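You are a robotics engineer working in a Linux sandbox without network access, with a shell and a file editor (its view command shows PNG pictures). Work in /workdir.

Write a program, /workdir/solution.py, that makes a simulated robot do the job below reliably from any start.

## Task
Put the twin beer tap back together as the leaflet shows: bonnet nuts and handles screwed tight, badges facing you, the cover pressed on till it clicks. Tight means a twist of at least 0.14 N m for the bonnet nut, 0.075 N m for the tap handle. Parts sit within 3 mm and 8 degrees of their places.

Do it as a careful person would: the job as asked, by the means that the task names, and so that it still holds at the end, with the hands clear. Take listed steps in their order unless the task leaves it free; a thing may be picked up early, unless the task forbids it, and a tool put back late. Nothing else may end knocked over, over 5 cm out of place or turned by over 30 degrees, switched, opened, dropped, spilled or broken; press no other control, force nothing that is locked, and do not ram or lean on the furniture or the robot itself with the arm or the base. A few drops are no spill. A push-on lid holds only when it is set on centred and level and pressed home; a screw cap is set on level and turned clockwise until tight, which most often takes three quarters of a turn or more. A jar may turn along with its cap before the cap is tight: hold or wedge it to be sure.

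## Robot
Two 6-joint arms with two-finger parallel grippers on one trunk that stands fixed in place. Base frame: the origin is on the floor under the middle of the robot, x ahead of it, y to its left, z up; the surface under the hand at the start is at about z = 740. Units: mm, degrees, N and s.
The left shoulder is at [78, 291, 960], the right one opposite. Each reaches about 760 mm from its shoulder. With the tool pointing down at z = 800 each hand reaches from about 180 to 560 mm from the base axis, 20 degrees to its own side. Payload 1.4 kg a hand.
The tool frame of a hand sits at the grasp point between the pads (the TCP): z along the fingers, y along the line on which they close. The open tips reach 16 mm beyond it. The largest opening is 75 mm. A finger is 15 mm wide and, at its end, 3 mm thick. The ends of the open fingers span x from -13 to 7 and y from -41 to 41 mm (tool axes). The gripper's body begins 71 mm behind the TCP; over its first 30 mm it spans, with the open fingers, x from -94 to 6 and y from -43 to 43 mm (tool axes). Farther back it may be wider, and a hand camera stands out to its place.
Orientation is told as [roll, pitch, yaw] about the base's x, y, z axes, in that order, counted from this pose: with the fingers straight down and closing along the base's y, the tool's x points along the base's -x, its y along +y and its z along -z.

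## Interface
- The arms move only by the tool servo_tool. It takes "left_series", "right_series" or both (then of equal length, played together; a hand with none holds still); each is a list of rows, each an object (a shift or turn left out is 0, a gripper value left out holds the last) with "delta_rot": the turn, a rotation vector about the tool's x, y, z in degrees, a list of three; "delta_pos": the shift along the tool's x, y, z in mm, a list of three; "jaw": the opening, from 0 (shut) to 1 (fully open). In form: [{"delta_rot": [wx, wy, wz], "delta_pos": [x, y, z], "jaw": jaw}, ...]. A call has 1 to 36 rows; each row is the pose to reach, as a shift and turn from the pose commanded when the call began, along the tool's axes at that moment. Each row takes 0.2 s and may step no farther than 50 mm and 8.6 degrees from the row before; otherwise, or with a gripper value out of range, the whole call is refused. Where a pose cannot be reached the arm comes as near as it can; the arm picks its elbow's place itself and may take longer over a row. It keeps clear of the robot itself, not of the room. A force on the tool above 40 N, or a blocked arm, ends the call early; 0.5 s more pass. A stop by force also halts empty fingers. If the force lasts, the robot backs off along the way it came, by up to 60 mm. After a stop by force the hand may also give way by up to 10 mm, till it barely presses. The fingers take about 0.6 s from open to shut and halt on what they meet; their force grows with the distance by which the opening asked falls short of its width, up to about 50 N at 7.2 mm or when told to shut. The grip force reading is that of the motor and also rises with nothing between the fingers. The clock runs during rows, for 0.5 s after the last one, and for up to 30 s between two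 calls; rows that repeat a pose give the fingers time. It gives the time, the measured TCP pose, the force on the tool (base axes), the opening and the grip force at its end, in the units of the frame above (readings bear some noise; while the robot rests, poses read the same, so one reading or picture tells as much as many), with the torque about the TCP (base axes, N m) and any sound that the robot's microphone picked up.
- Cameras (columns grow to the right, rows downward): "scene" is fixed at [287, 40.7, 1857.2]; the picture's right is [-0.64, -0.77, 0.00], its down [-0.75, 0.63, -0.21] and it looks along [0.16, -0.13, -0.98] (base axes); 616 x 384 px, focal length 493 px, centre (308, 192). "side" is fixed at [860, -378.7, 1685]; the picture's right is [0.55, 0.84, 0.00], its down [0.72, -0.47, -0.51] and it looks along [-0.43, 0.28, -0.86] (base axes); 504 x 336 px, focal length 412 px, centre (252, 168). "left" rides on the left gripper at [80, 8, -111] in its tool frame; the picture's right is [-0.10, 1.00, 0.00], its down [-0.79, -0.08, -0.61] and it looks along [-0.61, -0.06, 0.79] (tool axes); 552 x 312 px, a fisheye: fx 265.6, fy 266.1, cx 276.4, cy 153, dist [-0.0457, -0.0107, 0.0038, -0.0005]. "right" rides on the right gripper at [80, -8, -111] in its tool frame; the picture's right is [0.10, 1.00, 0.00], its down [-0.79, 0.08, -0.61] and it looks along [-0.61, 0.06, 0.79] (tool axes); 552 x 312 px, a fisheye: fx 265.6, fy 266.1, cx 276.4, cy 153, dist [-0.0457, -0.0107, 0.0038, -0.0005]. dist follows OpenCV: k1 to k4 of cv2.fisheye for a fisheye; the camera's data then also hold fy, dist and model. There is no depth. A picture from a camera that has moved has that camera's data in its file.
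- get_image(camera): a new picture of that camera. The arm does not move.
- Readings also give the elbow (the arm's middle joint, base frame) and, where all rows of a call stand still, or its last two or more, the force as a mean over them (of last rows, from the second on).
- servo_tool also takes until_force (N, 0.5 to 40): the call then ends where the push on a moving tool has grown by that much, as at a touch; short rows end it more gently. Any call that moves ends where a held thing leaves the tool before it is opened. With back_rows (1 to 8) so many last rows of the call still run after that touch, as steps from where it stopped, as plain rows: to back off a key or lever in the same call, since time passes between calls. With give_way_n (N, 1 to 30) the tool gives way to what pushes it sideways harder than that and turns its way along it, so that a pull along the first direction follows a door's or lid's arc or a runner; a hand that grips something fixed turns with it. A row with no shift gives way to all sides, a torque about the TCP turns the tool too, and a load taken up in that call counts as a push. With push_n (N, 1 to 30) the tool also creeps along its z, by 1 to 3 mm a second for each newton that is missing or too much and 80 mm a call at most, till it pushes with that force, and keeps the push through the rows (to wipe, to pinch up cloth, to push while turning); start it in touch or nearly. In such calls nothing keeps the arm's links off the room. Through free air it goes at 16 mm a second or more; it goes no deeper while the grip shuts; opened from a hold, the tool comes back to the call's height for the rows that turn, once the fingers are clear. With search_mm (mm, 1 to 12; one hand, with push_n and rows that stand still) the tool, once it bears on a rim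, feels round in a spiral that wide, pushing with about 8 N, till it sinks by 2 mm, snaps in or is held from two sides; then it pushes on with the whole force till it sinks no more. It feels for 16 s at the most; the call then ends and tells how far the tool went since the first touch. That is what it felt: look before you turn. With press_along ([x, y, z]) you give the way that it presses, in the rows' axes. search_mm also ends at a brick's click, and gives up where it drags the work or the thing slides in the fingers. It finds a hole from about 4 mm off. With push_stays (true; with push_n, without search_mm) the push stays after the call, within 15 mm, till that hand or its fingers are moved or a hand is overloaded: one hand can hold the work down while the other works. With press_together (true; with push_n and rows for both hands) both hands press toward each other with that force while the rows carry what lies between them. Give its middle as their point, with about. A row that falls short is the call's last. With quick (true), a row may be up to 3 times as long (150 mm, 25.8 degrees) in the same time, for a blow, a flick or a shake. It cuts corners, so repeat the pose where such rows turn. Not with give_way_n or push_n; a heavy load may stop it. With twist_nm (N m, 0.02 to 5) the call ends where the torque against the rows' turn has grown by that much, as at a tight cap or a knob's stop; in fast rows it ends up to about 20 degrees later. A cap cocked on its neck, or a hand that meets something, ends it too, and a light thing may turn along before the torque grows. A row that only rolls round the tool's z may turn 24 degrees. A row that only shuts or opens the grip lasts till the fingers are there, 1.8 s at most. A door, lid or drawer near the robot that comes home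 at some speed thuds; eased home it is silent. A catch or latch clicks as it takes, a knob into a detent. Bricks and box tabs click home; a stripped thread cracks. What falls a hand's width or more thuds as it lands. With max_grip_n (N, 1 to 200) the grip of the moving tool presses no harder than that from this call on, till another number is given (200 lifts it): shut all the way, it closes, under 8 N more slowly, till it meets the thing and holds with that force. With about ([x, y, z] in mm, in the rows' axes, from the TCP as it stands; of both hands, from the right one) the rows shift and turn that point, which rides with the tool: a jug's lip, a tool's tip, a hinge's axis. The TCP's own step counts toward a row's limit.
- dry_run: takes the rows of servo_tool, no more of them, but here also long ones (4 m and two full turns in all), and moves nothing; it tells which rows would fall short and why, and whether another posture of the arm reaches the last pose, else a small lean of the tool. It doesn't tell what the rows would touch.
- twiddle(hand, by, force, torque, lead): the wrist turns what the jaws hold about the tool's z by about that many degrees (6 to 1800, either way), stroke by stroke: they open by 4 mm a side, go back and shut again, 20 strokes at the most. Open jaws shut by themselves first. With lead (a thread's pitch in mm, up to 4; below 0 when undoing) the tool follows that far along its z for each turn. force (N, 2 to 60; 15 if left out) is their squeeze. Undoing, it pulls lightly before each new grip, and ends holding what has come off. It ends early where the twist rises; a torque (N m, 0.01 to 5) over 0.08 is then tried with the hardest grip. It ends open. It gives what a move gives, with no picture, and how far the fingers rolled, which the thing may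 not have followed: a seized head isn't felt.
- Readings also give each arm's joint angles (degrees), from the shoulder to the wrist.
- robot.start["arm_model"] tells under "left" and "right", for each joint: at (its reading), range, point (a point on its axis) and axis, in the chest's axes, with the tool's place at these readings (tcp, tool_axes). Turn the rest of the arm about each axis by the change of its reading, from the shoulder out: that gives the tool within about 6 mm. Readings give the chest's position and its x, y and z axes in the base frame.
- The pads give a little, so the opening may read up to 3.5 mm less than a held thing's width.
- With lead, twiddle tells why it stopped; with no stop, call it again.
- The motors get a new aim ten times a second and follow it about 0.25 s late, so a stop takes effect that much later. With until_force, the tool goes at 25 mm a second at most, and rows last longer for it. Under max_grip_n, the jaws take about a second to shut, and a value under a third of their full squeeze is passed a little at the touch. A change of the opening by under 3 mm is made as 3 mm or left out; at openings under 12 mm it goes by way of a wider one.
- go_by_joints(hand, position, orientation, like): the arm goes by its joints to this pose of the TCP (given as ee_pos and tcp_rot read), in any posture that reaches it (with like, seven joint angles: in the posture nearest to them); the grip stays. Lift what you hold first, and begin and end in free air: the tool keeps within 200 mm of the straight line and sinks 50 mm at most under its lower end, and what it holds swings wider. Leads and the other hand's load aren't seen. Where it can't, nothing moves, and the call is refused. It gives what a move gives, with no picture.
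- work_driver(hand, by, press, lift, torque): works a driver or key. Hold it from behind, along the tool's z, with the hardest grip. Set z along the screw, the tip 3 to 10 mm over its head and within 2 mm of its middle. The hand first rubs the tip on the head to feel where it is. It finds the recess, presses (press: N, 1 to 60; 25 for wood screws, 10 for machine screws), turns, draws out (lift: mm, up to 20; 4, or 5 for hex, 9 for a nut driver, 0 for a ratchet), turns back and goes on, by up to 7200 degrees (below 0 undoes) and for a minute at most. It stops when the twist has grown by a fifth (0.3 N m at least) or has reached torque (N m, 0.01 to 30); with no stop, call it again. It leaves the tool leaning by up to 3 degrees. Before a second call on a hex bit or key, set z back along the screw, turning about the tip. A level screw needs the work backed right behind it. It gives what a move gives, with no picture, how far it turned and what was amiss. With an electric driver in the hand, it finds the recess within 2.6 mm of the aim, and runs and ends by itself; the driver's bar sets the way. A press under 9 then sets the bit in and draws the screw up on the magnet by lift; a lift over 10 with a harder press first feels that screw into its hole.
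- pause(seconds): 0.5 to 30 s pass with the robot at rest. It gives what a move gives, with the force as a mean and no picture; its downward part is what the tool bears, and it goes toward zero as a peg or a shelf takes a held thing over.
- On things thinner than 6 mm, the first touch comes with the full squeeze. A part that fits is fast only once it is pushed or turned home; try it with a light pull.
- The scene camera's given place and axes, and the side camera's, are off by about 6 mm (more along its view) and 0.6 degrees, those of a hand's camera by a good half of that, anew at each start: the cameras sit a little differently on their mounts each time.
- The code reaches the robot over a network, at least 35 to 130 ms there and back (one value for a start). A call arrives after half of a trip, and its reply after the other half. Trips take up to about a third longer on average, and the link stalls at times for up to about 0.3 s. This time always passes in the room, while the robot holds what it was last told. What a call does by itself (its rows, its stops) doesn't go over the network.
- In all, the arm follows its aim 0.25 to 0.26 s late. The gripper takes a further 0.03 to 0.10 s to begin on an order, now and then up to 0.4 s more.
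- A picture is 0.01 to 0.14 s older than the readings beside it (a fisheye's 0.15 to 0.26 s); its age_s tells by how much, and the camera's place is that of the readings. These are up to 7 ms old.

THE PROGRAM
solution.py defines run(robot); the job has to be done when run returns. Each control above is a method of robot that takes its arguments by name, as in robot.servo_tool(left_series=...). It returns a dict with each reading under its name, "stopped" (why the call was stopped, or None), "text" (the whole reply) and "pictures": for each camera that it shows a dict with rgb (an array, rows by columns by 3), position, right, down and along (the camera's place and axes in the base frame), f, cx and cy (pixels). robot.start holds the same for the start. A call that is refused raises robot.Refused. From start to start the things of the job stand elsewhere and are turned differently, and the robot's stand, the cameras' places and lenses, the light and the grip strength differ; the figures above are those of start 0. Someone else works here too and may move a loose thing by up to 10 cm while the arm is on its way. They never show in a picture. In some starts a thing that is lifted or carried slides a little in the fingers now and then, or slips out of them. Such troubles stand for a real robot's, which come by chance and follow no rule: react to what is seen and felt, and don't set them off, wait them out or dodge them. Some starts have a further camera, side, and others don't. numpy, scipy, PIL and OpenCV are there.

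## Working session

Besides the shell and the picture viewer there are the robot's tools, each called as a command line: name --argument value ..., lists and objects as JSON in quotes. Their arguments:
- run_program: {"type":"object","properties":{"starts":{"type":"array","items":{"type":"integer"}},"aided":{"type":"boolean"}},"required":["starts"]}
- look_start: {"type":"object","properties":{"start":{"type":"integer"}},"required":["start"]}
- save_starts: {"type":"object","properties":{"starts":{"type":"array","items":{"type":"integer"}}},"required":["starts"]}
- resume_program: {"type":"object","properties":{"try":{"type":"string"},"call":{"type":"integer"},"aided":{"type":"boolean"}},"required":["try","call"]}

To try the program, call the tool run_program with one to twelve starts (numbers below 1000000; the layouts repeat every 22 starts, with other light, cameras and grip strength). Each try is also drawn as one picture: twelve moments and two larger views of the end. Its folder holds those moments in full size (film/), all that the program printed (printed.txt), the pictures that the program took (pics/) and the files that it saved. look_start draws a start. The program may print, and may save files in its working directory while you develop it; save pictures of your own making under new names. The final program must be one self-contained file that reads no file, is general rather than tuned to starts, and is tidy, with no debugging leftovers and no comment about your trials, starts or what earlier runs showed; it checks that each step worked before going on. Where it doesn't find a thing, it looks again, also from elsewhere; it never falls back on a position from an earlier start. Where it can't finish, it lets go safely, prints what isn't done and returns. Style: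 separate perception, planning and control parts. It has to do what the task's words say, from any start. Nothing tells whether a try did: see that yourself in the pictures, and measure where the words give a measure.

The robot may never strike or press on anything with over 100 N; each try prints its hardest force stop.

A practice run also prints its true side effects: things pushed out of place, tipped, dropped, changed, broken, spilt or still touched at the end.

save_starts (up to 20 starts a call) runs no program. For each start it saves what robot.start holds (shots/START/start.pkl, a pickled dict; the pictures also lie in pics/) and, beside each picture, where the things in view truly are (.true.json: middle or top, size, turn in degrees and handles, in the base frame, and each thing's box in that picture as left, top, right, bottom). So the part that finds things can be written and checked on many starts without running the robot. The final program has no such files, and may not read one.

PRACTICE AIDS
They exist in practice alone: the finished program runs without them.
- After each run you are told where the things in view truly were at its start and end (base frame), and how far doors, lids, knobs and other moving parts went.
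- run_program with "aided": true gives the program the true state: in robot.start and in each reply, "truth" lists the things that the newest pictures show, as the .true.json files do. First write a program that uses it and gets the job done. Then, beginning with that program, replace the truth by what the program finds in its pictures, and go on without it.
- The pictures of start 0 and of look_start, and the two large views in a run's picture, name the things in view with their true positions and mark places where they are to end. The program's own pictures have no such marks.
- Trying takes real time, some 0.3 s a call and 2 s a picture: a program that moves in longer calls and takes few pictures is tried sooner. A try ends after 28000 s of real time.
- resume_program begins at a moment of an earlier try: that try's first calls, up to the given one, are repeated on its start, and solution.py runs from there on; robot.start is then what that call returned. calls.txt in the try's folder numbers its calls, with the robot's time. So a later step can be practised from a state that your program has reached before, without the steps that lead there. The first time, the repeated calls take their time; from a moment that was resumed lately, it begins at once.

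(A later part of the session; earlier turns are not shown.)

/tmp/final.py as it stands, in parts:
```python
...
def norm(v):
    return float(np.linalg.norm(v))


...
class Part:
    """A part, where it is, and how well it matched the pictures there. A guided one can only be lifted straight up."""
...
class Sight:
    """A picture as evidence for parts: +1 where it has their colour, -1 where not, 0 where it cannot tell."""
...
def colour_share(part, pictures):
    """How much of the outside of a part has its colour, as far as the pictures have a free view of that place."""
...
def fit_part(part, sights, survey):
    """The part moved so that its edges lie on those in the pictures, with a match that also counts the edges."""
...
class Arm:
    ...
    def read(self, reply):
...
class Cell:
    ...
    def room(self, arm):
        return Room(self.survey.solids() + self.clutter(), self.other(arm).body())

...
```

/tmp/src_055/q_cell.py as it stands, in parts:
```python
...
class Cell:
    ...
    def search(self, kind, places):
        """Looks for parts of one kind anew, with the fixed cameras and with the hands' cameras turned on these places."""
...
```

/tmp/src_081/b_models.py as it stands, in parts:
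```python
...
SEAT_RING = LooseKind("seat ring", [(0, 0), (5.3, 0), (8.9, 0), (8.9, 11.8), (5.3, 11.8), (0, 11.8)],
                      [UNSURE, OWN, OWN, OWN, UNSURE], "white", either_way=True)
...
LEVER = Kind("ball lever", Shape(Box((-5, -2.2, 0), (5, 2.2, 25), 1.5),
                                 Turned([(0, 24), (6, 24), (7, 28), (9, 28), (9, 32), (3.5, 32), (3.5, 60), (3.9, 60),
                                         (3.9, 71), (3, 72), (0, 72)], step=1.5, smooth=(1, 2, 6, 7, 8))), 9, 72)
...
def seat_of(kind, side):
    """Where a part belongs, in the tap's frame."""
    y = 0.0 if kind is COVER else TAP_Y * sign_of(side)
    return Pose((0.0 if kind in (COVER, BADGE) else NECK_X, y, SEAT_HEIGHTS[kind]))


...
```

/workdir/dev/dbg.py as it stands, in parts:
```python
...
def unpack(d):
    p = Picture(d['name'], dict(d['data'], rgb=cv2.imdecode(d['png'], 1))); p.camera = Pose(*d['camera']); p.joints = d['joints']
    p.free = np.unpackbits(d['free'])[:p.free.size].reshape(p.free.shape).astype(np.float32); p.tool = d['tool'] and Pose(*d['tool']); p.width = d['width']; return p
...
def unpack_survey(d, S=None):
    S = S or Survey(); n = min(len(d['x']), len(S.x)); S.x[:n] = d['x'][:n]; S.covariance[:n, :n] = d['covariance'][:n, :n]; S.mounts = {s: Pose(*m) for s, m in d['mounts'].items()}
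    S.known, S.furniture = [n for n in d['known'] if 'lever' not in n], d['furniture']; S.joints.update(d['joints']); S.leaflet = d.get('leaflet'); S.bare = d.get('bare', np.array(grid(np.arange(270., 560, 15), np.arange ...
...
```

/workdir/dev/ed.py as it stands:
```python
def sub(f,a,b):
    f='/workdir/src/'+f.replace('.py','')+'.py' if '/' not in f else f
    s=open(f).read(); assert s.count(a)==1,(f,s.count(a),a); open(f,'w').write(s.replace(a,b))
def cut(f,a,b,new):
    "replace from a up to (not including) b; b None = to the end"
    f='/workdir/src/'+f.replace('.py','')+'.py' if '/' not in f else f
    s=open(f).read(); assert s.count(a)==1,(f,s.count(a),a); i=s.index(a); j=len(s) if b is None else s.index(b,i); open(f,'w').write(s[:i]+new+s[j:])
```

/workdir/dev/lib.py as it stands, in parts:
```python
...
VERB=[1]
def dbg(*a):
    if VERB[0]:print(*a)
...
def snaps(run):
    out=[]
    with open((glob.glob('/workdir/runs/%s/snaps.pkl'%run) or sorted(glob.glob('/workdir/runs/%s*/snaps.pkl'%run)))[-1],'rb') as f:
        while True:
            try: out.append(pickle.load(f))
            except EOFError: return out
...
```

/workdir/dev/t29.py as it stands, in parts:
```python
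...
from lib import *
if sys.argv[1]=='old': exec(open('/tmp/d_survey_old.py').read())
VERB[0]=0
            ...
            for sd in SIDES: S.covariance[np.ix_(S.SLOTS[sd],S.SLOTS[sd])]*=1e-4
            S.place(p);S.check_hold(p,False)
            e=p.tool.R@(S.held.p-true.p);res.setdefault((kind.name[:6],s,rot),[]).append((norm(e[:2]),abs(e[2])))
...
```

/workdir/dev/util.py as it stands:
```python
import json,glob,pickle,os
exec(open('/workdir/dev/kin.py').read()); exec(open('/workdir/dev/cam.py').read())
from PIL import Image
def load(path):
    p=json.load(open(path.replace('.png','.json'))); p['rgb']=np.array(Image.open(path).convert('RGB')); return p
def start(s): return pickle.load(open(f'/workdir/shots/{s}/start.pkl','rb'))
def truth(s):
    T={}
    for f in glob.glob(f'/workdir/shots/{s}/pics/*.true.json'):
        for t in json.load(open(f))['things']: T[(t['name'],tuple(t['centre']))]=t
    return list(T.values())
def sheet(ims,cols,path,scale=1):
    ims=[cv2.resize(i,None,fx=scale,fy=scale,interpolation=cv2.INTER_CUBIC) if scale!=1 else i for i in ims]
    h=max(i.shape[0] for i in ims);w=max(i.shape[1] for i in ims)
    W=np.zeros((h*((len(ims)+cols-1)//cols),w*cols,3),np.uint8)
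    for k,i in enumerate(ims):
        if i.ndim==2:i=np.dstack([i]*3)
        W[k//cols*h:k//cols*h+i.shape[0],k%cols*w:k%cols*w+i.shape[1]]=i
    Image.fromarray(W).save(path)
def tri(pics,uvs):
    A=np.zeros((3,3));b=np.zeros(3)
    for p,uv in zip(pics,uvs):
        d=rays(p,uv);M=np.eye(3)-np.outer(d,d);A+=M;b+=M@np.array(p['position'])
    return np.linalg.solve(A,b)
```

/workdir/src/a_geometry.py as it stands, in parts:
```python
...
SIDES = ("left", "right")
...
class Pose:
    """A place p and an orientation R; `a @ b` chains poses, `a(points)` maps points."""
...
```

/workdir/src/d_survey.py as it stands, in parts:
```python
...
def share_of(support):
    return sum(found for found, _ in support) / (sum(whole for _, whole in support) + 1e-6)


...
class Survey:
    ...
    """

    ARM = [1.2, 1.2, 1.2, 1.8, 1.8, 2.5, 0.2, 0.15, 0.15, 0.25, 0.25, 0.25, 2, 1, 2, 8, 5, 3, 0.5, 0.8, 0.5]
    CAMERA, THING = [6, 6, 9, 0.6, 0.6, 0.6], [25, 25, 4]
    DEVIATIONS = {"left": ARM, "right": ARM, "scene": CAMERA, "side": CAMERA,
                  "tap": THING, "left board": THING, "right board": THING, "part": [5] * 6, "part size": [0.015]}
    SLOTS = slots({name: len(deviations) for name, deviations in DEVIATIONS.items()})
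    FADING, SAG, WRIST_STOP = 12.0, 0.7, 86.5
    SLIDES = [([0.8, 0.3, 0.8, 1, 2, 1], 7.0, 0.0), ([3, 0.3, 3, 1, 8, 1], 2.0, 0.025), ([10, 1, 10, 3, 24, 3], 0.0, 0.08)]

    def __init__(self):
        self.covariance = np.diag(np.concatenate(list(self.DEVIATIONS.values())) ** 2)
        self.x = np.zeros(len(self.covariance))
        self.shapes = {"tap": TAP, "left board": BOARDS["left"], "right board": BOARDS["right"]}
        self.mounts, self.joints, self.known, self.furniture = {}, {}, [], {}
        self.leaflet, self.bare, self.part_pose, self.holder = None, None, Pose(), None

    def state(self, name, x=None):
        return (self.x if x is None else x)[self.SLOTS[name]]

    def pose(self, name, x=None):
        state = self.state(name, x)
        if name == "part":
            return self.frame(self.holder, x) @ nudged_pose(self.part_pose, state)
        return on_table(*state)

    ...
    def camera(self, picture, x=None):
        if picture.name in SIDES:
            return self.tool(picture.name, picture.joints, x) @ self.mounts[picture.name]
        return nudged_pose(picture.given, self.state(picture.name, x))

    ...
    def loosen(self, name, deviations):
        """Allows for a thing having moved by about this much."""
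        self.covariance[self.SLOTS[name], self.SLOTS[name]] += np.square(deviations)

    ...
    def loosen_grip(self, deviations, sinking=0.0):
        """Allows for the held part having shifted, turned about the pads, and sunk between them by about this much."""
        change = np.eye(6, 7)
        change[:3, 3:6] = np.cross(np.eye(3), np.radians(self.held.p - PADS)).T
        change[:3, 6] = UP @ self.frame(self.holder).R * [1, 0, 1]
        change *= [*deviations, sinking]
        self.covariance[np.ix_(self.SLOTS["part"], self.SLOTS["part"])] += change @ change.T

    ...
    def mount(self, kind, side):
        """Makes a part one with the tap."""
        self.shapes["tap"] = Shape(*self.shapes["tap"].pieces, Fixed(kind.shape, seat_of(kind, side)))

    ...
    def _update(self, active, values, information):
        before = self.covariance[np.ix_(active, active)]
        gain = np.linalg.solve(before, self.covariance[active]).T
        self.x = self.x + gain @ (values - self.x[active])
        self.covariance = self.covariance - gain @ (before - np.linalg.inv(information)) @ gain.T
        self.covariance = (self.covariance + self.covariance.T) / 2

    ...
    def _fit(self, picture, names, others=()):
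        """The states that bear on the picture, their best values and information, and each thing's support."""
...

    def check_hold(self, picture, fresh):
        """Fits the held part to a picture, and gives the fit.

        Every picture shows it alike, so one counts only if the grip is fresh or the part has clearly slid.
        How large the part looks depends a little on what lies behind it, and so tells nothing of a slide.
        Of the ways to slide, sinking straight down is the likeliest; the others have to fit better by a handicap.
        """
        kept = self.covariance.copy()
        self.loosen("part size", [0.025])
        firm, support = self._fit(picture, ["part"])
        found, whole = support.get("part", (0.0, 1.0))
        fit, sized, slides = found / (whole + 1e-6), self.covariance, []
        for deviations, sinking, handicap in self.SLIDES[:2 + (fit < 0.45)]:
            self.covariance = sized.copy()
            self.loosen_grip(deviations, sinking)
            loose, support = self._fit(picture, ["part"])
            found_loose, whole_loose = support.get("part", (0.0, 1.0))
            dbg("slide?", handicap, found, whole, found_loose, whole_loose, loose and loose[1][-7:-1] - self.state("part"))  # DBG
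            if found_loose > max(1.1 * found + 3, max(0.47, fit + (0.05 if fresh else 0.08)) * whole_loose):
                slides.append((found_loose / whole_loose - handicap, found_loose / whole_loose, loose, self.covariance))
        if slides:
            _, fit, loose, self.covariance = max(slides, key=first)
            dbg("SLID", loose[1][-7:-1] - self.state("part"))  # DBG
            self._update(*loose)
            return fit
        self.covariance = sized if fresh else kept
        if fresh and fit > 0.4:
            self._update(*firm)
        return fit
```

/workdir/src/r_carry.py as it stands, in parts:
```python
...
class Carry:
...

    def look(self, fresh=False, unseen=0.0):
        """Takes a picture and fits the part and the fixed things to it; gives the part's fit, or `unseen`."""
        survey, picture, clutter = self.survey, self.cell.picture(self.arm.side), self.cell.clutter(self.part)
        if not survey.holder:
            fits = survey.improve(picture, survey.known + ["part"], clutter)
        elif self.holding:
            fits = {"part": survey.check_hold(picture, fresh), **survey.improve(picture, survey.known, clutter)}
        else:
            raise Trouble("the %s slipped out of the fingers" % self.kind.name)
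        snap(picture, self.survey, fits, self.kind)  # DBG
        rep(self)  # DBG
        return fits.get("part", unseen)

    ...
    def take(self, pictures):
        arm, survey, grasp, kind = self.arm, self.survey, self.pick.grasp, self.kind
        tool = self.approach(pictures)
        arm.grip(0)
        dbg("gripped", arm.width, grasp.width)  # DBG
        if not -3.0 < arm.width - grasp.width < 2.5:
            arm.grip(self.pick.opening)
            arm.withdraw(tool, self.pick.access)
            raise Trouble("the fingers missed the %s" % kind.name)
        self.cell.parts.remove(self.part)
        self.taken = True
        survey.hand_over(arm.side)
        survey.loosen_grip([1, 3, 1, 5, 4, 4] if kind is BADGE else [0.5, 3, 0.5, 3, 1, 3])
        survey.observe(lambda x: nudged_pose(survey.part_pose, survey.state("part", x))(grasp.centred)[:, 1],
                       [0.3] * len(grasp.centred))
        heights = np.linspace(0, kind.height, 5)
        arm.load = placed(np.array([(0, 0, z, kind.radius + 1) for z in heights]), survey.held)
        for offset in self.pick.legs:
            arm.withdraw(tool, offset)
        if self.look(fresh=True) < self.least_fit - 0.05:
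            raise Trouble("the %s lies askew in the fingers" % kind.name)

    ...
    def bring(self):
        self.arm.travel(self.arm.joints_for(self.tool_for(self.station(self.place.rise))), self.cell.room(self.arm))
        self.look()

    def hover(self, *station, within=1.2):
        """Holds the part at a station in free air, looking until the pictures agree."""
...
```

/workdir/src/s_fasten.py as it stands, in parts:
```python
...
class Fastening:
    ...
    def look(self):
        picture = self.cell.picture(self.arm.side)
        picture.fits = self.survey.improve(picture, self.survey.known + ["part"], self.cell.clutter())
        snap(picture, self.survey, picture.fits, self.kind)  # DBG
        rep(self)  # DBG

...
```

```bash
cd /workdir && cat > /tmp/x.py <<'E'
from ed import *
sub('d_survey','''[0.8, 0.3, 0.8, 1, 2, 1], 7.0, 0.0)''','''[0.8, 0.3, 0.8, 1, 2, 1], 4.5, 0.0)''')
s=open('/workdir/src/d_survey.py').read()
i=s.index('    def check_hold');
s=s[:i]+'''    def check_hold(self, picture, fresh, carried):
        """Fits the held part to a picture, and gives the fit.

        Every picture shows it alike, so one counts only if the grip is fresh or the part has clearly slid.
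        How large the part looks depends a little on what lies behind it, and so tells nothing of a slide.
        The likeliest slide, above all for a part just carried, is straight down; the others bear a handicap.
        """
        kept = self.covariance.copy()
        self.loosen("part size", [0.025])
        firm, support = self._fit(picture, ["part"])
        found, fit, sized, slides = support.get("part", [0.0])[0], share_of(support.values()), self.covariance, []
        for deviations, sinking, handicap in self.SLIDES[:2 + (fit < 0.45)]:
            self.covariance = sized.copy()
            self.loosen_grip(deviations, sinking)
            loose, support = self._fit(picture, ["part"])
            share = share_of(support.values())
            dbg("slide?", handicap, fit, share, loose and loose[1][-7:-1] - self.state("part"))  # DBG
            if share > 0.47:
                shift = loose[1][np.isin(loose[0], self.SLOTS["part"])] - self.state("part")
                sunk = carried and not handicap and 2.2 < norm(shift[:3]) < 18 and share > fit - 0.005
                if sunk or share > fit + (0.05 if fresh else 0.08) and support["part"][0] > 1.1 * found + 3:
                    slides.append((share - handicap, share, loose, self.covariance))
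        if slides:
            _, fit, loose, self.covariance = max(slides, key=first)
            dbg("SLID", loose[1][-7:-1] - self.state("part"))  # DBG
            self._update(*loose)
            return fit
        self.covariance = sized if fresh else kept
        if fresh and fit > 0.4:
            self._update(*firm)
        return fit
'''
open('/workdir/src/d_survey.py','w').write(s)
sub('r_carry','def look(self, fresh=False, unseen=0.0):','def look(self, fresh=False, carried=False, unseen=0.0):')
sub('r_carry','survey.check_hold(picture, fresh)','survey.check_hold(picture, fresh, carried)')
sub('r_carry','self.look(fresh=True)','self.look(fresh=True, carried=True)')
sub('r_carry','''self.cell.room(self.arm))
        self.look()

    def hover''','''self.cell.room(self.arm))
        self.look(carried=True)

    def hover''')
E
dev/py /tmp/x.py; sed -i 's/S.check_hold(p,False)/S.check_hold(p,False,True)/' dev/t29.py
dev/py t29.py new 088_start109 088_start110 088_start112 088_start113 088_start115 086_start90 086_start94 086_start96 > /tmp/o.txt 2>&1 & dev/py t29.py new 086_start91 086_start93 086_start95 086_start97 086_start99 081_start86 081_start87 081_start88 > /tmp/n.txt 2>&1; wait; paste /tmp/o.txt <(cut -d')' -f2 /tmp/n.txt)
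```

```text
('badge', 0, 0) 16 xy med 0.0 p90 0.0  z med 0.0 p90 0.0 bad 0	 17 xy med 0.0 p90 0.0  z med 0.0 p90 0.0 bad 0
('badge', 0, 8) 16 xy med 1.0 p90 3.6  z med 0.4 p90 1.3 bad 3	 17 xy med 1.0 p90 3.5  z med 0.4 p90 1.2 bad 3
('badge', 4, 0) 16 xy med 0.3 p90 0.7  z med 0.1 p90 0.4 bad 0	 17 xy med 0.3 p90 0.6  z med 0.2 p90 0.3 bad 0
('badge', 10, 0) 16 xy med 0.5 p90 0.9  z med 0.3 p90 0.5 bad 0	 17 xy med 0.4 p90 0.7  z med 0.3 p90 0.4 bad 0
('ball l', 0, 0) 16 xy med 0.0 p90 0.0  z med 0.0 p90 0.0 bad 0	 16 xy med 0.0 p90 1.0  z med 0.0 p90 0.6 bad 1
('ball l', 0, 8) 16 xy med 3.7 p90 6.2  z med 0.5 p90 2.0 bad 11	 16 xy med 3.8 p90 5.3  z med 0.8 p90 2.0 bad 15
('ball l', 4, 0) 16 xy med 0.8 p90 1.5  z med 0.4 p90 1.7 bad 0	 16 xy med 0.7 p90 1.8  z med 0.4 p90 1.4 bad 0
('ball l', 10, 0) 16 xy med 0.6 p90 1.2  z med 0.5 p90 2.0 bad 1	 16 xy med 0.7 p90 1.7  z med 0.6 p90 1.3 bad 0
('bonnet', 0, 0) 18 xy med 0.0 p90 0.0  z med 0.0 p90 0.0 bad 0	 17 xy med 0.0 p90 0.0  z med 0.0 p90 0.0 bad 0
('bonnet', 0, 8) 18 xy med 0.5 p90 2.6  z med 0.2 p90 0.5 bad 3	 17 xy med 0.6 p90 2.6  z med 0.1 p90 0.3 bad 3
('bonnet', 4, 0) 18 xy med 0.1 p90 0.3  z med 0.1 p90 0.7 bad 0	 17 xy med 0.2 p90 0.4  z med 0.1 p90 0.4 bad 0
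('bonnet', 10, 0) 18 xy med 0.3 p90 0.5  z med 0.3 p90 1.5 bad 0	 17 xy med 0.3 p90 0.5  z med 0.2 p90 0.5 bad 0
('cover', 0, 0) 8 xy med 0.0 p90 0.0  z med 0.0 p90 0.0 bad 0	 8 xy med 0.0 p90 0.0  z med 0.0 p90 0.0 bad 0
('cover', 0, 8) 8 xy med 0.3 p90 1.7  z med 0.1 p90 0.2 bad 0	 8 xy med 0.3 p90 0.7  z med 0.1 p90 0.2 bad 0
('cover', 4, 0) 8 xy med 0.1 p90 0.1  z med 0.1 p90 0.1 bad 0	 8 xy med 0.1 p90 0.2  z med 0.1 p90 0.2 bad 0
('fricti', 0, 0) 17 xy med 0.0 p90 0.0  z med 0.0 p90 0.0 bad 0	 17 xy med 0.0 p90 0.0  z med 0.0 p90 0.0 bad 0
('fricti', 0, 8) 17 xy med 1.5 p90 1.7  z med 0.2 p90 0.4 bad 0	 17 xy med 1.5 p90 1.7  z med 0.2 p90 0.4 bad 0
('fricti', 4, 0) 17 xy med 0.2 p90 0.3  z med 0.1 p90 1.2 bad 0	 17 xy med 0.3 p90 0.9  z med 0.1 p90 1.3 bad 0
('handle', 0, 0) 19 xy med 0.0 p90 0.0  z med 0.0 p90 0.0 bad 0	 18 xy med 0.0 p90 0.0  z med 0.0 p90 0.0 bad 0
('handle', 0, 8) 19 xy med 1.7 p90 1.9  z med 0.3 p90 0.4 bad 0	 18 xy med 1.8 p90 2.0  z med 0.3 p90 0.6 bad 1
('handle', 4, 0) 19 xy med 0.2 p90 1.0  z med 0.3 p90 4.5 bad 0	 18 xy med 0.3 p90 0.7  z med 0.3 p90 0.8 bad 0
('handle', 10, 0) 19 xy med 0.3 p90 1.3  z med 0.5 p90 5.3 bad 1	 18 xy med 0.2 p90 0.7  z med 0.4 p90 1.2 bad 1
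('seat r', 0, 0) 17 xy med 0.0 p90 0.0  z med 0.0 p90 0.0 bad 0	 17 xy med 0.0 p90 0.0  z med 0.0 p90 0.0 bad 0
('seat r', 0, 8) 17 xy med 2.0 p90 2.1  z med 0.1 p90 0.4 bad 0	 17 xy med 1.8 p90 1.9  z med 0.1 p90 0.4 bad 0
('seat r', 4, 0) 17 xy med 0.2 p90 0.5  z med 0.1 p90 0.6 bad 1	 17 xy med 0.2 p90 0.4  z med 0.2 p90 0.4 bad 1
```

```bash
cd /workdir; cat > /tmp/x.py <<'E'
import glob,re,numpy as np
H=[];n=[]
for f in sorted(glob.glob('/workdir/runs/0[78]*_start*/log.txt')):
    L=[l for l in open(f).read().split('\n') if l.startswith(('T ','TRY','STEP'))]
    c=0
    for i,l in enumerate(L[:-1]):
        if l.startswith('STEP'):
            if c:n.append(c)
            c=0
        if l.startswith('TRY edge ball'):c+=1
        if 'ball l H' in l and 'ball l -' in L[i+1] and L[i-1].startswith('TRY'):
            o=eval(re.search(r'off (\[.*?\])',l).group(1));o2=eval(re.search(r'off (\[.*?\])',L[i+1]).group(1));H.append(o+[o2[2]]+[int(L[i-1].split()[5])])
            if o[2]<-1.2 or o[2]>2.6: print(f.split('/')[-2],l[:60],o2)
H=np.array(H);print(len(H),np.percentile(H,[0,2,10,50,90,98,100],axis=0).round(1),np.bincount(n),np.bincount(H[:,4].astype(int)))
E
python3 /tmp/x.py; sed -n 1,45p src/e_parts.py; sed -n '/def colour(/,/def [a-z_]*(/p' src/c_fit.py
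```

```text
076_start84 T 87 ball l H fit 0.58 off [0.4, -0.7, -1.7] tilt 0 F [3, 1, [0.1, -0.5, -2.3]
077_start69 T 42 ball l H fit 0.58 off [0.5, 0.2, -1.5] tilt 0 F [2, 1,  [0.6, 0.7, -1.8]
080_start80 T 43 ball l H fit 0.54 off [8.6, -0.6, -4.0] tilt 3 F [-3, 0 [7.0, -0.2, -4.6]
080_start81 T 30 ball l H fit 0.59 off [0.4, 0.8, -1.3] tilt 3 F [2, -1, [0.4, 0.4, -1.8]
086_start91 T 41 ball l H fit 0.58 off [0.3, 0.0, -1.5] tilt 0 F [6, 3,  [1.1, -0.3, -1.7]
086_start93 T 35 ball l H fit 0.60 off [4.7, -3.7, -3.3] tilt 3 F [-3, 3 [5.4, -2.6, -3.3]
088_start110 T 80 ball l H fit 0.54 off [2.2, 0.7, 3.1] tilt 2 F [-6, -2, [2.0, -0.2, 2.8]
088_start111 T 47 ball l H fit 0.50 off [1.1, -1.4, -2.5] tilt 0 F [1, 1, [1.1, -1.4, -2.5]
135 [[-14.4  -4.6  -4.   -4.6   1. ]
 [ -0.3  -2.5  -2.   -2.4   1. ]
 [  0.3  -1.3  -0.9  -1.3   1. ]
 [  1.2  -0.3   0.1  -0.3   1. ]
 [  2.3   0.7   1.2   0.7   1. ]
 [  5.5   1.    2.3   1.8   5. ]
 [  9.2   1.5   3.1   2.8   7. ]] [  0 129   2   0   2] [  0 126   0   0   6   0   0   3]


# ----------------------------------------------------------------------------
# Perception: the loose parts
# ----------------------------------------------------------------------------

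class Part:
    """A part, where it is, and how well it matched the pictures there. A guided one can only be lifted straight up."""

    def __init__(self, kind, pose, match=1.0, guided=False):
        self.kind, self.pose, self.match, self.guided, self.still = kind, pose, match, guided, True

    @property
    def middle(self):
        return self.pose((0, 0, self.kind.height / 2))

    @property
    def tilt(self):
        return angle(self.pose.axis, UP)

    @property
    def merit(self):
        """The match, raised for a large part, which is less likely to match by chance."""
        return self.match + 0.0015 * (self.kind.height + self.kind.radius)

    def flipped(self):
        return Part(self.kind, self.pose @ Pose((0, 0, self.kind.height), rx(180)), self.match)

    @property
    def surface(self):
        return self.middle + self.kind.points @ self.pose.R.T

    def propped(self, solids):
        """Whether it rests on something on both sides of its middle."""
        gaps = np.minimum(self.surface[:, 2] - TABLE, solids.distance(self.surface))
        offsets = (self.surface[gaps < max(gaps.min(), 0) + 2] - self.middle) @ unit(self.pose.axis * [1, 1, 0])
        return offsets.min() < 0 < offsets.max()

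    def solids(self):
        return self.kind.shape.at(self.pose)

    def hulls(self):
        return [self.pose(hull) for hull in self.kind.shape.hulls]


    def colour(self, name):
        """How much each pixel looks like this material, from 0 to 1."""
        likeness = 1.0
        for tone, (low, high), soft in zip(cv2.split(self.tones), COLOURS[name], (0.08, 0.08, 0.2)):
            likeness = likeness * np.clip(np.minimum(tone - low, high - tone) / soft + 0.5, 0, 1)
        return likeness

    def _bend(self, t):
```

```bash
cd /workdir && cat > /tmp/x.py <<'E'
from lib import *
VERB[0]=0;out=[]
for run in ['088_start111']+[f.split('/')[-1] for f in sorted(glob.glob('/workdir/runs/08[168]_start*')) if not f.endswith(('111','114'))]:
    S=unpack_survey(pickle.load(open('/workdir/runs/%s/cp_9.pkl'%run,'rb'))['survey']);tap=S.pose('tap');v=[]
    for b in snaps(run):
        if b['kind']=='ball lever' and b['held']:
            p=unpack(b['pic']);P=p.camera@Pose(*b['seen'])
            for side in SIDES:
                o=P.p-(tap@seat_of(LEVER,side)).p
                if norm(o[:2])<15 and o[2]>27:
                    v.append((b['no'],round(float(colour_share(Part(SEAT_RING,tap@seat_of(SEAT_RING,side)),[p])),2)))
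    if run.endswith('111'):print(v)
    else: out+=[x for _,x in v]
print(len(out),np.percentile(out,[0,2,10,50,90,100]))
E
dev/py /tmp/x.py; grep -n "class Shape" -A22 src/b_models.py src/a_geometry.py | head -40; grep -n "class Fixed" -A14 src/*.py | cut -d- -f3-
```

```text
[(27, 1.0), (28, 0.97), (35, 0.95), (36, 1.0), (39, 0.81), (42, 0.82), (45, 0.89)]
115 [0.93 0.94 0.96 1.   1.   1.  ]
src/a_geometry.py:319:class Shape:
src/a_geometry.py-320-    """A rigid thing made of boxes and turned solids."""
src/a_geometry.py-321-
src/a_geometry.py-322-    def __init__(self, *pieces):
src/a_geometry.py-323-        self.pieces = pieces
src/a_geometry.py-324-        self.hulls = [hull for piece in pieces for hull in piece.hulls]
src/a_geometry.py-325-        self.solids = [solid for piece in pieces for solid in piece.solids]
src/a_geometry.py-326-        self.body = Solids(self.solids)
src/a_geometry.py-327-        corners = np.concatenate(self.hulls)
src/a_geometry.py-328-        self.middle = (corners.min(0) + corners.max(0)) / 2
src/a_geometry.py-329-
src/a_geometry.py-330-    def edges(self, pose, eye):
src/a_geometry.py-331-        """The edge points and tangents, in the shape's own frame, that it does not hide itself."""
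src/a_geometry.py-332-        eye = pose.inv(eye)
src/a_geometry.py-333-        points, tangents = (np.concatenate(part) for part in zip(*(piece.edges(eye) for piece in self.pieces)))
src/a_geometry.py-334-        seen = ~self.body.hide(points, eye)
src/a_geometry.py-335-        return points[seen], tangents[seen]
src/a_geometry.py-336-
src/a_geometry.py-337-    def at(self, pose):
src/a_geometry.py-338-        """The planes of its solids when it has this pose."""
src/a_geometry.py-339-        return moved_solids(self.solids, pose)
src/a_geometry.py:307:class Fixed:
    """A shape as a piece of a larger one."""

    def __init__(self, shape, pose):
        self.shape, self.pose = shape, pose
        self.hulls, self.solids = [pose(hull) for hull in shape.hulls], moved_solids(shape.solids, pose)

    def edges(self, eye):
        points, tangents = self.shape.edges(self.pose, eye)
        return self.pose(points), tangents @ self.pose.R.T


class Shape:
    """A rigid thing made of boxes and turned solids."""
```

```bash
cd /workdir && sed -n 46,118p src/e_parts.py; sed -n 215,261p src/e_parts.py; sed -n 221,250p src/c_fit.py
```

```text
class Sight:
    """A picture as evidence for parts: +1 where it has their colour, -1 where not, 0 where it cannot tell."""

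    def __init__(self, picture, survey, hulls):
        self.picture, self.maps = picture, {}
        self.plain, self.off_necks, self.off_plate = picture.free.copy(), picture.free.copy(), np.ones_like(picture.free)
        plate, *tap = map(survey.pose("tap"), survey.shapes["tap"].hulls)
        for hull in tap + list(hulls) + [survey.leaflet]:
            picture.cover(hull, 1, self.plain)
        picture.cover(plate, 1, self.off_plate)
        self.plate_scale = picture.scale_at(plate.mean(0))
        for side in SIDES:
            picture.cover((survey.pose("tap") @ seat_of(FRICTION_RING, side))(FRICTION_RING.shape.hulls[0]), 3, self.off_necks)

    def lighter_than_plate(self):
        """How clearly, from 0 to 1, each pixel is lighter than the tap's steel plate round it."""
        lightness, on_plate = self.picture.tones[..., 2], self.plain * (1 - self.off_plate) * self.picture.colour("white")
        size = (int(np.clip(45 * self.plate_scale, 9, 91)),) * 2
        level = cv2.blur(lightness * on_plate, size) / (cv2.blur(on_plate, size) + 1e-3)
        return np.clip((lightness - level) / 0.1, 0, 1)

    def evidence(self, colour):
        """The evidence, and beside it its weight."""
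        if colour not in self.maps:
            likeness = self.picture.colour(colour)
            if colour == "white":
                likeness = likeness * np.maximum(self.off_plate, self.lighter_than_plate())
            weight = self.plain * self.off_plate if colour == "grey" else self.plain
            if colour == "red":
                weight = np.maximum(weight, (likeness > 0.5) * self.off_necks)
            self.maps = {colour: np.dstack([(2 * likeness - 1) * weight, weight]).astype(np.float32)}
        return self.maps[colour]

    def worth(self, point, colour):
        """How much the picture can tell of a part at this point."""
        weight = look_up(self.evidence(colour), self.picture.pixels(point + 12 * circle(8)))[:, 1].mean()
        return weight * self.picture.clarity(point)


def frames_along(axes):
    across = unit(np.cross(np.where(np.abs(axes[:, 2:]) < 0.99, UP, EY), axes))
    return np.stack([across, np.cross(axes, across), axes], -1)


def part_at(kind, middle, axis, match=0.0):
    return Part(kind, Pose(middle - axis * kind.height / 2, frames_along(axis[None])[0]), match)


def match_poses(kind, sights, middles, axes):
    """How much more, from -1 to 1, the pictures show a part's colour within each pose's outline than round it."""
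    frames = frames_along(axes).transpose(0, 2, 1).astype(np.float32)
    points, normals = middles[:, None].astype(np.float32) + kind.points @ frames, kind.normals @ frames
    sums = np.zeros((2, len(middles), 2))
    for sight in sights:
        picture, evidence = sight.picture, sight.evidence(kind.colour)
        view = unit(picture.camera.p - middles)
        facing = np.einsum("nmi,ni->nm", normals, view.astype(np.float32))
        skyward = 2 * facing * normals[..., 2] > view[:, 2:] + 0.1
        shares = np.maximum(facing, 0) * kind.areas * np.where(kind.looks == MIRROR, np.where(skyward, 1, -0.5), kind.looks)
        shares /= np.maximum(shares, 0).sum(1, keepdims=True) + 1e-6
        seen = look_up(evidence, picture.pixels(points))
        sideways = unit(np.cross(axes, view) + 1e-6)
        ways = circle(12)[:, :2] @ np.stack([sideways, np.cross(view, sideways)], 1)
        along = np.einsum("nki,ni->nk", ways, axes)[..., None]
        ends = np.where(np.abs(along) < 1e-3, 0, np.sign(along)) * axes[:, None] * kind.height / 2
        rim = unit(ways - along * axes[:, None]) * kind.radius + ways * (2 + 1.5 / picture.scale_at(middles[0]))
        halo = look_up(evidence, picture.pixels(middles[:, None] + ends + rim))
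        worth = picture.clarity(middles[0])
        sums[0] += worth * np.einsum("nm,nmi->ni", np.maximum(shares, 0), seen)
        sums[1] += worth * (np.einsum("nm,nmi->ni", np.maximum(-shares, 0), seen) + halo.mean(1))
    inside, outside = sums[..., 0] / (sums[..., 1] + 0.07)
    return (inside - outside) / 2

def fit_part(part, sights, survey):
    """The part moved so that its edges lie on those in the pictures, with a match that also counts the edges."""
    kind, pictures, blockers = part.kind, [sight.picture for sight in sights], Solids(survey.solids())
    middle, lift = Pose(part.middle, part.pose.R), Pose((0, 0, -kind.height / 2))
    still = min(abs(part.tilt - tilt) for tilt in resting_tilts(kind)[0] + [180]) < 0.1

    def pose_at(x):
        return middle.shifted(x[:3]) @ Pose(R=rotation([x[3], x[4], 0])) @ lift

    def poses_of(x):
        return [(picture.camera @ Pose(R=rotation([*x[5 + 2 * k:7 + 2 * k], 0]))).inv @ pose_at(x)
                for k, picture in enumerate(pictures)]

    def outlines_of(x, poses):
        found = []
        for picture, seen in zip(pictures, poses):
            points, tangents = kind.shape.edges(seen, np.zeros(3))
            keep = ~blockers.hide(pose_at(x)(points), picture.camera.p, 1.0)
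            found.append(Outline(picture, points[keep], tangents[keep], seen))
        return found

    turns = [12, 12] if not still else [1, 1] if abs(part.pose.axis[2]) > 0.9 else [1.5, 12]
    prior = information_of([4, 4, 0.4 if still else 3], turns, [0.3, 0.3] * len(pictures))
    problem = poses_of, outlines_of, np.zeros(len(prior))
    x, _, support = fit_edges(*problem, prior, (2.5, 2, 1.4, 1, 0.8), search_edges(*problem, np.linalg.inv(prior), 0.2))
    fitted = Part(kind, pose_at(x))
    colour = match_poses(kind, sights, fitted.middle[None], fitted.pose.axis[None])[0]
    oddness = (0.0 if still else 0.03 if fitted.propped(blockers) else 0.09) + 0.04 * (fitted.tilt > 105)
    fitted.match, fitted.still = (colour + share_of(support)) / 2 - oddness, still
    fitted.detail = (round(float(colour), 2), round(share_of(support), 2))  # DBG
    return fitted


def measure_part(kind, near, sights, survey):
    """The part of this kind near a point that fits close pictures best."""
    guesses = guess_poses(kind, sights, survey, near, kind.spread)
    if kind is NUT:
        guesses += [guess.flipped() for guess in guesses if guess.tilt > 45 or guess.tilt < 1]
    fits = [fit_part(guess, sights, survey) for guess in guesses if guess.match > 0.2]
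    if kind.either_way and 0.55 < max([fit.match for fit in fits], default=0) < 0.78:
        # The outline of a ring tells little of how it lies, so its edges are tried from many sides.
        for tilt, turn in ((25, 360), (50, 360), (90, 180)):
            tries = np.array([(*guesses[0].middle[:2], tilt, bearing) for bearing in range(0, turn, 45)])
            fits += [fit_part(part_at(kind, middle, axis), sights, survey)
                     for middle, axis in zip(*rest_poses(kind, survey, tries, tilt < 90))]
    dbg("measure", kind.name, [(round(f.tilt), round(heading(f.pose.axis)), *f.detail) for f in sorted(fits, key=lambda f: -f.match)[:4]])  # DBG
    return max(fits, key=lambda part: part.match, default=guesses[0])
def fit_edges(poses_of, outlines_of, mean, information, spreads, start=None):
    """Finds the state at which model edges lie on picture edges, under a Gaussian prior.

    poses_of(x) gives each thing's pose in its camera's frame and outlines_of(x, poses) their Outlines.
    The spreads (pixels) narrow from round to round.
    Returns the state, its information matrix and, for each outline, (its weight on edges, its whole weight).
    """
    x = np.array(mean if start is None else start, float)
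    posterior, support = information, []
    for spread in spreads:
        outlines, slopes = linearised(poses_of, outlines_of, x)
        J = np.concatenate([np.einsum("ni,nij->nj", o.normals, slope) for o, slope in zip(outlines, slopes)])
        weight = np.concatenate([o.weight for o in outlines])
        if len(J) < 8:
            return x, information, [(0.0, 0.0)] * len(outlines)
        offsets, likely = (np.concatenate(part) for part in zip(*(o.edges_near(2.5 * spread + 1) for o in outlines)))
        step = np.zeros(len(x))
        for _ in range(6):
            share = likely * np.exp(-0.5 * ((offsets - (J @ step)[:, None]) / spread) ** 2)
            total = share.sum(1)
            found = total / (total + 0.15)
            pull = found * weight / spread ** 2 / 3
            posterior = information + J.T @ (J * pull[:, None])
            target = (share * offsets).sum(1) / (total + 1e-9)
            step = np.linalg.solve(posterior, J.T @ (pull * target) + information @ (mean - x))
        x = x + step
        ends = np.cumsum([len(o.uv) for o in outlines])[:-1]
        support = [(float(a @ b), float(b.sum())) for a, b in zip(np.split(found, ends), np.split(weight, ends))]
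    return x, posterior, support
```

```bash
cd /workdir && cat > /tmp/x.py <<'E'
from lib import *
VERB[0]=0;out=[];ab=[]
for run in ['088_start111']+[f.split('/')[-1] for f in sorted(glob.glob('/workdir/runs/08[168]_start*')) if not f.endswith(('111','114'))]:
    S=unpack_survey(pickle.load(open('/workdir/runs/%s/cp_9.pkl'%run,'rb'))['survey']);tap=S.pose('tap');v=[]
    for s in SIDES:S.mount(SEAT_RING,s)
    for b in snaps(run):
        if b['kind'] in('ball lever','seat ring') and b['held']:
            p=unpack(b['pic']);P=p.camera@Pose(*b['seen']);lev=b['kind'][0]=='b'
            for side in SIDES:
                o=P.p-(tap@seat_of(LEVER,side)).p
                if norm(o[:2])<15 and o[2]>(27 if lev else 32):
                    f=fit_part(Part(SEAT_RING,tap@seat_of(SEAT_RING,side)),[Sight(p,S,[])],S)
                    (v if lev else ab).append((b['no'],round(float(f.match),2),f.detail))
    if run.endswith('111'):print(v)
    else: out+=[x for _,x,_ in v]
print(len(out),np.percentile(out,[0,2,10,50,90,100]));ab=[x for _,x,_ in ab];print(len(ab),np.percentile(ab,[0,2,10,50,90,100]))
E
dev/py /tmp/x.py
```

```text
[(27, 0.41, (0.0, 0.83)), (28, 0.3, (0.0, 0.6)), (35, 0.37, (0.0, 0.74)), (36, 0.34, (0.0, 0.69)), (39, 0.28, (0.0, 0.57)), (42, 0.23, (0.0, 0.46)), (45, 0.2, (0.0, 0.41))]
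115 [0.19 0.22 0.29 0.36 0.47 0.62]
46 [0.05 0.11 0.2  0.34 0.48 0.54]
```

```bash
cd /workdir && cat > /tmp/x.py <<'E'
import glob,re,numpy as np
H=[]
for f in sorted(glob.glob('/workdir/runs/0[78]*_start*/log.txt')):
    L=[l for l in open(f).read().split('\n') if l.startswith(('T ','TRY','STEP'))]
    for i,l in enumerate(L[:-3]):
        if l.startswith('TRY lower ball') and 'TRY' not in L[i-1] and l.split()[5]=='1':
            o=eval(re.search(r'off (\[.*?\])',L[i-1]).group(1));H.append(o)
            if np.hypot(*o[:2])>3.5 or o[2]>23: print(f.split('/')[-2],o,[x[:55] for x in L[i+1:i+3]])
H=np.array(H);print(len(H),np.percentile(H,[0,2,10,50,90,98,100],axis=0).round(1).T)
E
python3 /tmp/x.py
```

```text
072_start48 [3.5, -0.6, 21.0] ['T 32 ball l H fit 0.54 off [1.8, 0.9, 13.5] tilt 1 F [0', 'TRY lower ball lever 0.0 4 [0.54, 1.53, 0.0]']
073_start45 [7.7, 2.4, 22.5] ['T 45 ball l H fit 0.54 off [10.8, 3.1, 21.7] tilt 3 F [', 'TRY edge ball lever 0 0']
075_start59 [-3.5, -0.2, 22.6] ['T 42 ball l H fit 0.48 off [1.1, 1.1, 5.9] tilt 1 F [-4', 'TRY lower ball lever 0.0 4 [0.85, 0.91, 0.0]']
086_start95 [5.9, -3.4, 21.6] ['T 31 ball l H fit 0.51 off [7.5, -4.6, 3.9] tilt 4 F [0', 'TRY lower ball lever 0.0 4 [6.0, -3.72, 0.0]']
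088_start110 [8.6, 0.8, 22.1] ['T 67 ball l H fit 0.49 off [11.5, 1.6, 22.1] tilt 3 F [', 'TRY edge ball lever 0 0']
088_start111 [6.6, 1.4, 23.0] ['T 38 ball l H fit 0.52 off [23.9, 7.4, 12.4] tilt 1 F [', 'TRY edge ball lever 0 0']
139 [[-3.5 -2.5 -1.9 -0.9  0.7  6.1  8.6]
 [-3.4 -2.  -1.   0.4  1.4  2.2  2.9]
 [16.  18.9 20.2 21.1 22.2 22.6 23. ]]
```

```bash
cd /workdir && sed -n 1168,1200p runs/088_start104/log.txt | grep -v "^improve\|^slide" | cut -c1-330; echo; sed -n 772,786p runs/088_start113/log.txt | grep -v "^improve\|^slide" | cut -c1-330; echo; sed -n 652,664p runs/088_start115/log.txt | grep -v "^improve\|^slide" | cut -c1-330; cat src/m_paths.py | sed -n 1,125p
```

```text
T 127 handle H fit 0.62 off [0.0, 0.9, 9.6] tilt 1 F [1, 0, -1]
  send r 18 to [445.9, -140.9, 898.5] err [-1.2, -0.7, -2.0] [-0.4, 0.4, 0.1] F [-0.9, -0.6, -1.3] T [-0.01, -0.06, 0.03] w 16.6 55.9  
T 128 handle H fit 0.63 off [-0.2, 0.2, 5.5] tilt 0 F [-1, -1, -1]
TRY lower handle 4.2 1 [0.0, 0.0, 0.0]
  send r 24 to [446.6, -141.4, 898.1] err [-0.5, -1.2, -1.3] [-0.4, 0.2, -0.2] F [-0.2, 0.2, -0.1] T [0.01, 0.01, 0.0] w 16.6 56.1  
T 129 handle H fit 0.65 off [0.0, -0.1, 5.3] tilt 1 F [0, 0, 0]
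  send r 2 to [446.5, -141.2, 898.4] err [-0.3, -1.0, -1.0] [-0.3, -0.1, -0.2] F [-0.4, -1.6, 2.5] T [-0.04, 0.04, -0.02] w 31.3 0.0 {'max_grip_n': 200} 
  send r 6 to [400.6, -156.6, 909.4] err [0.1, -0.1, -0.3] [-0.4, -0.0, 0.4] F [3.5, 0.4, -3.5] T [-0.05, -0.02, 0.05] w 31.3 0.1  
T 130 handle - fit 0.76 off [-0.1, -0.1, 4.7] tilt 0 F [4, 0, -4]
from above 1.52 right 90 15.0
  send r 29 to [435.7, -126.7, 970.5] err [-17.6, 14.4, -29.7] [45.6, -58.0, -26.0] F [-20.9, -8.5, 6.8] T [-0.2, 0.1, -0.53] w 34.2 0.1  stops so far: 1, the hardest at 46 N / stopped in row 5 (right hand): the force on the tool passed its limit at 46 N (the readings are from after the stop); the commanded pose is now the measu
TROUBLE handle right the right hand was stopped on its way
  send r 4 to [436.1, -125.1, 992.9] err [0.4, 1.5, -2.6] [-0.1, 0.3, 0.7] F [-0.2, 1.5, -2.0] T [-0.06, 0.07, -0.01] w 34.6 0.1  stops so far: 1, the hardest at 46 N
  send r 18 to [426.1, -133.9, 1008.4] err [1.4, 4.5, 3.9] [1.1, -0.9, 1.6] F [-1.9, 0.5, 0.5] T [0.01, -0.03, 0.04] w 34.6 0.0  stops so far: 1, the hardest at 46 N
  send r 8 to [436.9, -157.2, 1007.2] err [2.3, 3.2, 2.6] [0.4, -0.7, 0.8] F [-4.5, -0.7, -2.5] T [0.01, -0.07, 0.01] w 34.6 0.0  stops so far: 1, the hardest at 46 N
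refind [0.8, 0.77]
T 131 handle - fit 0.80 off [0.0, -0.1, 0.3] tilt 0 F [1, 0, -2]
from above 1.55 right 120 20.0

  send r 8 to [380.5, -123.9, 805.0] err [-0.9, 0.5, -0.7] [-0.1, 0.1, 0.3] F [-2.4, -1.8, 0.1] T [-0.02, 0.05, 0.05] w 47.7 0.0  
  send r 2 to [382.1, -123.7, 806.4] err [-0.2, 0.9, -0.1] [-0.0, 0.1, 0.4] F [-2.0, -2.1, 0.3] T [0.04, 0.02, 0.07] w 47.7 0.0  
T 83 bonnet - fit 0.64 off [-49.4, -26.8, -92.2] tilt 1 F [-2, -2, 0]
  send r 4 to [391.8, -116.4, 782.8] err [-0.8, 0.2, 0.6] [-0.1, -0.4, 0.2] F [-0.8, -0.6, 1.7] T [-0.01, 0.01, 0.04] w 47.7 0.0  
T 84 bonnet - fit 0.58 off [-49.3, -26.5, -92.3] tilt 1 F [-1, -1, 2]
  send r 3 to [395.9, -112.7, 769.9] err [-2.0, -0.6, -0.1] [-0.3, 0.0, 0.1] F [-2.7, -1.9, 2.3] T [0.02, 0.04, 0.0] w 47.7 0.1  
  send r 2 to [397.4, -112.0, 769.9] err [-1.3, -0.4, -0.3] [-0.3, 0.1, 0.0] F [-3.1, -1.9, 2.6] T [0.07, -0.05, 0.08] w 47.7 0.1  
  send r 3 to [396.8, -111.8, 768.4] err [-3.5, -1.7, 2.0] [-0.4, 0.6, 0.0] F [0.6, 0.7, 0.8] T [0.01, 0.01, 0.02] w 47.7 0.0  stops so far: 1, the hardest at 40 N / stopped in row 3 (right hand): the force on the tool passed its limit at 40 N (the readings are from after the stop); the commanded pose is now the measured one
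  send r 2 to [397.1, -111.9, 768.2] err [-1.0, -0.3, -0.3] [-0.3, 0.2, 0.2] F [-3.8, -3.3, 4.1] T [0.06, -0.03, 0.07] w 47.7 0.0  stops so far: 1, the hardest at 40 N
TROUBLE bonnet nut right the right hand met something
  send r 4 to [399.0, -111.1, 792.5] err [0.6, 0.6, -0.8] [-0.1, -0.4, -0.0] F [0.2, -0.3, -3.0] T [0.03, -0.05, 0.01] w 47.7 0.1  stops so far: 1, the hardest at 40 N
  send r 11 to [338.5, -116.8, 888.8] err [-0.8, -0.6, 0.5] [0.0, -0.5, 0.3] F [-3.9, -1.0, -1.0] T [-0.01, -0.02, 0.01] w 47.7 0.1  stops so far: 1, the hardest at 40 N

inspect friction ring [660.17, -182.72, 744.21] 0.05 0.88
Route fric fit 1.25 ('right', 30, 30) [140.0, -74.0, 4.0] 0
  send r 8 to [656.7, -184.4, 805.2] err [0.6, 1.0, 0.7] [-0.1, -0.4, 0.3] F [-10.5, -2.5, -0.1] T [0.0, -0.06, 0.01] w 34.6 0.1  
  send r 2 to [659.9, -185.0, 803.7] err [0.8, -0.0, 0.1] [-0.3, -0.4, 0.4] F [-11.5, -1.0, -0.6] T [-0.01, -0.09, -0.01] w 34.6 0.0  
T 69 fricti - fit 0.09 off [219.2, -2.6, -113.8] tilt 0 F [-12, -1, -1]
TROUBLE friction ring right the friction ring is no longer where it was
  send r 4 to [651.3, -186.9, 799.4] err [-7.1, -1.4, -29.6] [-0.6, 2.0, 0.3] F [-12.4, -1.5, -2.9] T [0.02, 0.1, 0.0] w 34.6 0.0  stops so far: 1, the hardest at 40 N / stopped in row 3 (right hand): the force on the tool passed its limit at 40 N (the readings are from after the stop); the commanded pose is now the measured one
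  send r 13 to [576.9, -163.7, 887.5] err [1.9, -0.1, 6.7] [0.3, -1.6, 0.3] F [0.8, 0.1, 2.2] T [-0.01, 0.06, 0.03] w 34.6 0.1  stops so far: 1, the hardest at 40 N
  send r 13 to [596.2, -238.2, 886.5] err [3.4, -0.0, 5.8] [0.3, -1.9, -0.2] F [1.2, 0.7, 0.6] T [0.02, 0.03, -0.07] w 34.6 0.0  stops so far: 1, the hardest at 40 N
  send r 12 to [225.4, -291.1, 1004.2] err [-1.0, 0.3, -5.4] [0.8, -1.5, 0.5] F [2.2, 1.5, 1.8] T [0.01, -0.03, 0.04] w 34.6 0.0  stops so far: 1, the hardest at 40 N


# ----------------------------------------------------------------------------
# Planning: clearance and paths
# ----------------------------------------------------------------------------

PARKED = {side: inverse(Pose((240, 290 * sign_of(side), 1010), TOOL_DOWN), side) for side in SIDES}
JOINT_LEVERS = np.array([8.0, 8.0, 6.0, 5.0, 4.0, 2.5])


@lru_cache(maxsize=64)
def finger_balls(width):
    """Balls (x, y, z, radius) in the tool frame that stand for the two fingers."""
    balls = []
    for z in (15.3, 11, 6, 0, -7, -15, -25, -36, -47):
        slope, back, thick = (np.interp(-z, -FINGER_LEVELS[:, 0], FINGER_LEVELS[:, k]) for k in (1, 2, 3))
        radius = min(thick / 2, 17.0 - z)
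        for x in np.linspace(slope + radius, back - radius, 3 if z > 5 else 4):
            balls += [(x, s * (width / 2 + thick / 2), z, radius) for s in (1, -1)]
    balls += [(x, s * (width / 2 + y), -60, 11) for x in np.linspace(-87, 0, 6) for y in (6, 20) for s in (1, -1)]
    return np.array(balls)


def palm_balls(side):
    palm = [(x, y, -86, 16) for x in (-80, -56, -32, -8) for y in (-31, 0, 31)]
    back = [(x, y, -120, 24) for x in (-75, -44, -13) for y in (-36, 0, 36)]
    camera = [(x, 8 * sign_of(side), z, r) for x, z, r in ((25, -122, 12), (45, -122, 12), (65, -122, 14), (86, -119, 22))]
    return np.array(palm + back + camera, float)


def link_balls(joints, side):
    """The tool's pose, and balls in the base frame that stand for the forearm and the wrist."""
    tool, (_, elbow, pitch, yaw) = arm_chain(joints, side)
    balls = [np.r_[elbow + share * (pitch - elbow), 42] for share in (0, 0.25, 0.5, 0.75, 1)]
    return tool, np.array(balls + [np.r_[yaw, 45], np.r_[yaw + 0.5 * (yaw - pitch), 42], np.r_[yaw + 35 * tool.axis, 42]])


def upper_arm_balls(joints, side):
    root, elbow = arm_chain(joints, side)[1][:2]
    return np.array([np.r_[root + share * (elbow - root), 40] for share in (0.3, 0.55, 0.8)])


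def placed(balls, pose):
    return np.column_stack([pose(balls[:, :3]), balls[:, 3]])


def arms_gap(balls, others):
    """The room between balls of one arm and of the other, less that which the robot itself keeps between them."""
    return (np.linalg.norm(balls[:, None, :3] - others[:, :3], axis=2) - others[:, 3] - balls[:, 3:]).min() - 45


@lru_cache
def parked_balls(side):
    tool, links = link_balls(PARKED[side], side)
    return np.concatenate([links, placed(np.concatenate([palm_balls(side), finger_balls(75)[::5]]), tool)])


class Room:
    """Everything that one hand has to keep clear of, and what has been tried in this step and is better not tried again.

    Such a setback is (hand, pose of its tool), or (None, pose of a part that did not help).
    """

    def __init__(self, solids, balls=np.zeros((0, 4)), setbacks=()):
        self.solids, self.balls, self.setbacks = Solids(list(solids) + stand(16)), balls, setbacks

    def gap(self, balls):
        """The least distance between these balls and anything in the room."""
        gap = (np.minimum(self.solids.distance(balls[:, :3]), balls[:, 2] - TABLE) - balls[:, 3]).min()
        return min(gap, arms_gap(balls, self.balls)) if len(self.balls) else gap


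def joint_way(a, b):
    return norm((a - b) * JOINT_LEVERS)


def between(a, b, step):
    count = max(1, math.ceil(joint_way(a, b) / step))
    return [a + (b - a) * (k + 1) / count for k in range(count)]


def find_path(start, goal, gap_at, side, margin, count):
    """Joint-space corners from start to goal along which gap_at stays roomy; None if there is no such path."""
    ends = [(joints, gap_at(joints)) for joints in (start, goal)]

    def spare(joints):
        return gap_at(joints) - min([margin] + [gap - 2 + margin / 150 * joint_way(joints, end) for end, gap in ends])

    def clear(a, b):
        """Whether the straight way is free. The less room there is to spare, the shorter the steps that are checked."""
        done, length = 0.0, joint_way(a, b)
        while done < length:
            room = spare(a + (b - a) * done / length)
            if room < 0:
                return False
            done += min(4 + 0.6 * room, 40)
        return True

    nodes, random = [start, goal], np.random.default_rng(0)
    for end in (start, goal):
        pose = forward(end, side)
        inward = unit((shoulder(side) - pose.p) * [1, 1, 0])
        nodes += [inverse(pose.shifted(UP * up + inward * back), side)
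                  for up, back in ((40, 0), (90, 0), (150, 0), (60, 60), (120, 100), (200, 100), (0, 100))]
        nodes += [inverse(pose.shifted(UP * up - pose.axis * 60), side) for up in (0, 100)]
    nodes += [start + random.uniform() * (goal - start) + random.normal(0, 1, 6) * [12, 20, 15, 20, 10, 10]
              - [0, 15, 0, 0, 0, 0] for _ in range(count)]
    nodes = nodes[:2] + [joints for joints in nodes[2:] if joint_room(joints) > 3 and spare(joints) >= 0]
    cost = np.array([[joint_way(a, b) + 30 for b in nodes] for a in nodes])
    checked = set()
    for _ in range(4 * count):
        route, before = [1], dijkstra(cost, indices=0, return_predecessors=True)[1]
        while route[0] > 0:
            route.insert(0, before[route[0]])
        if route[0] < 0:
            return None
        for a, b in zip(route, route[1:]):
            if (a, b) not in checked and not clear(nodes[a], nodes[b]):
                cost[a, b] = cost[b, a] = np.inf
                break
            checked.add((a, b))
        else:
            return [nodes[k] for k in route]
    return None
```

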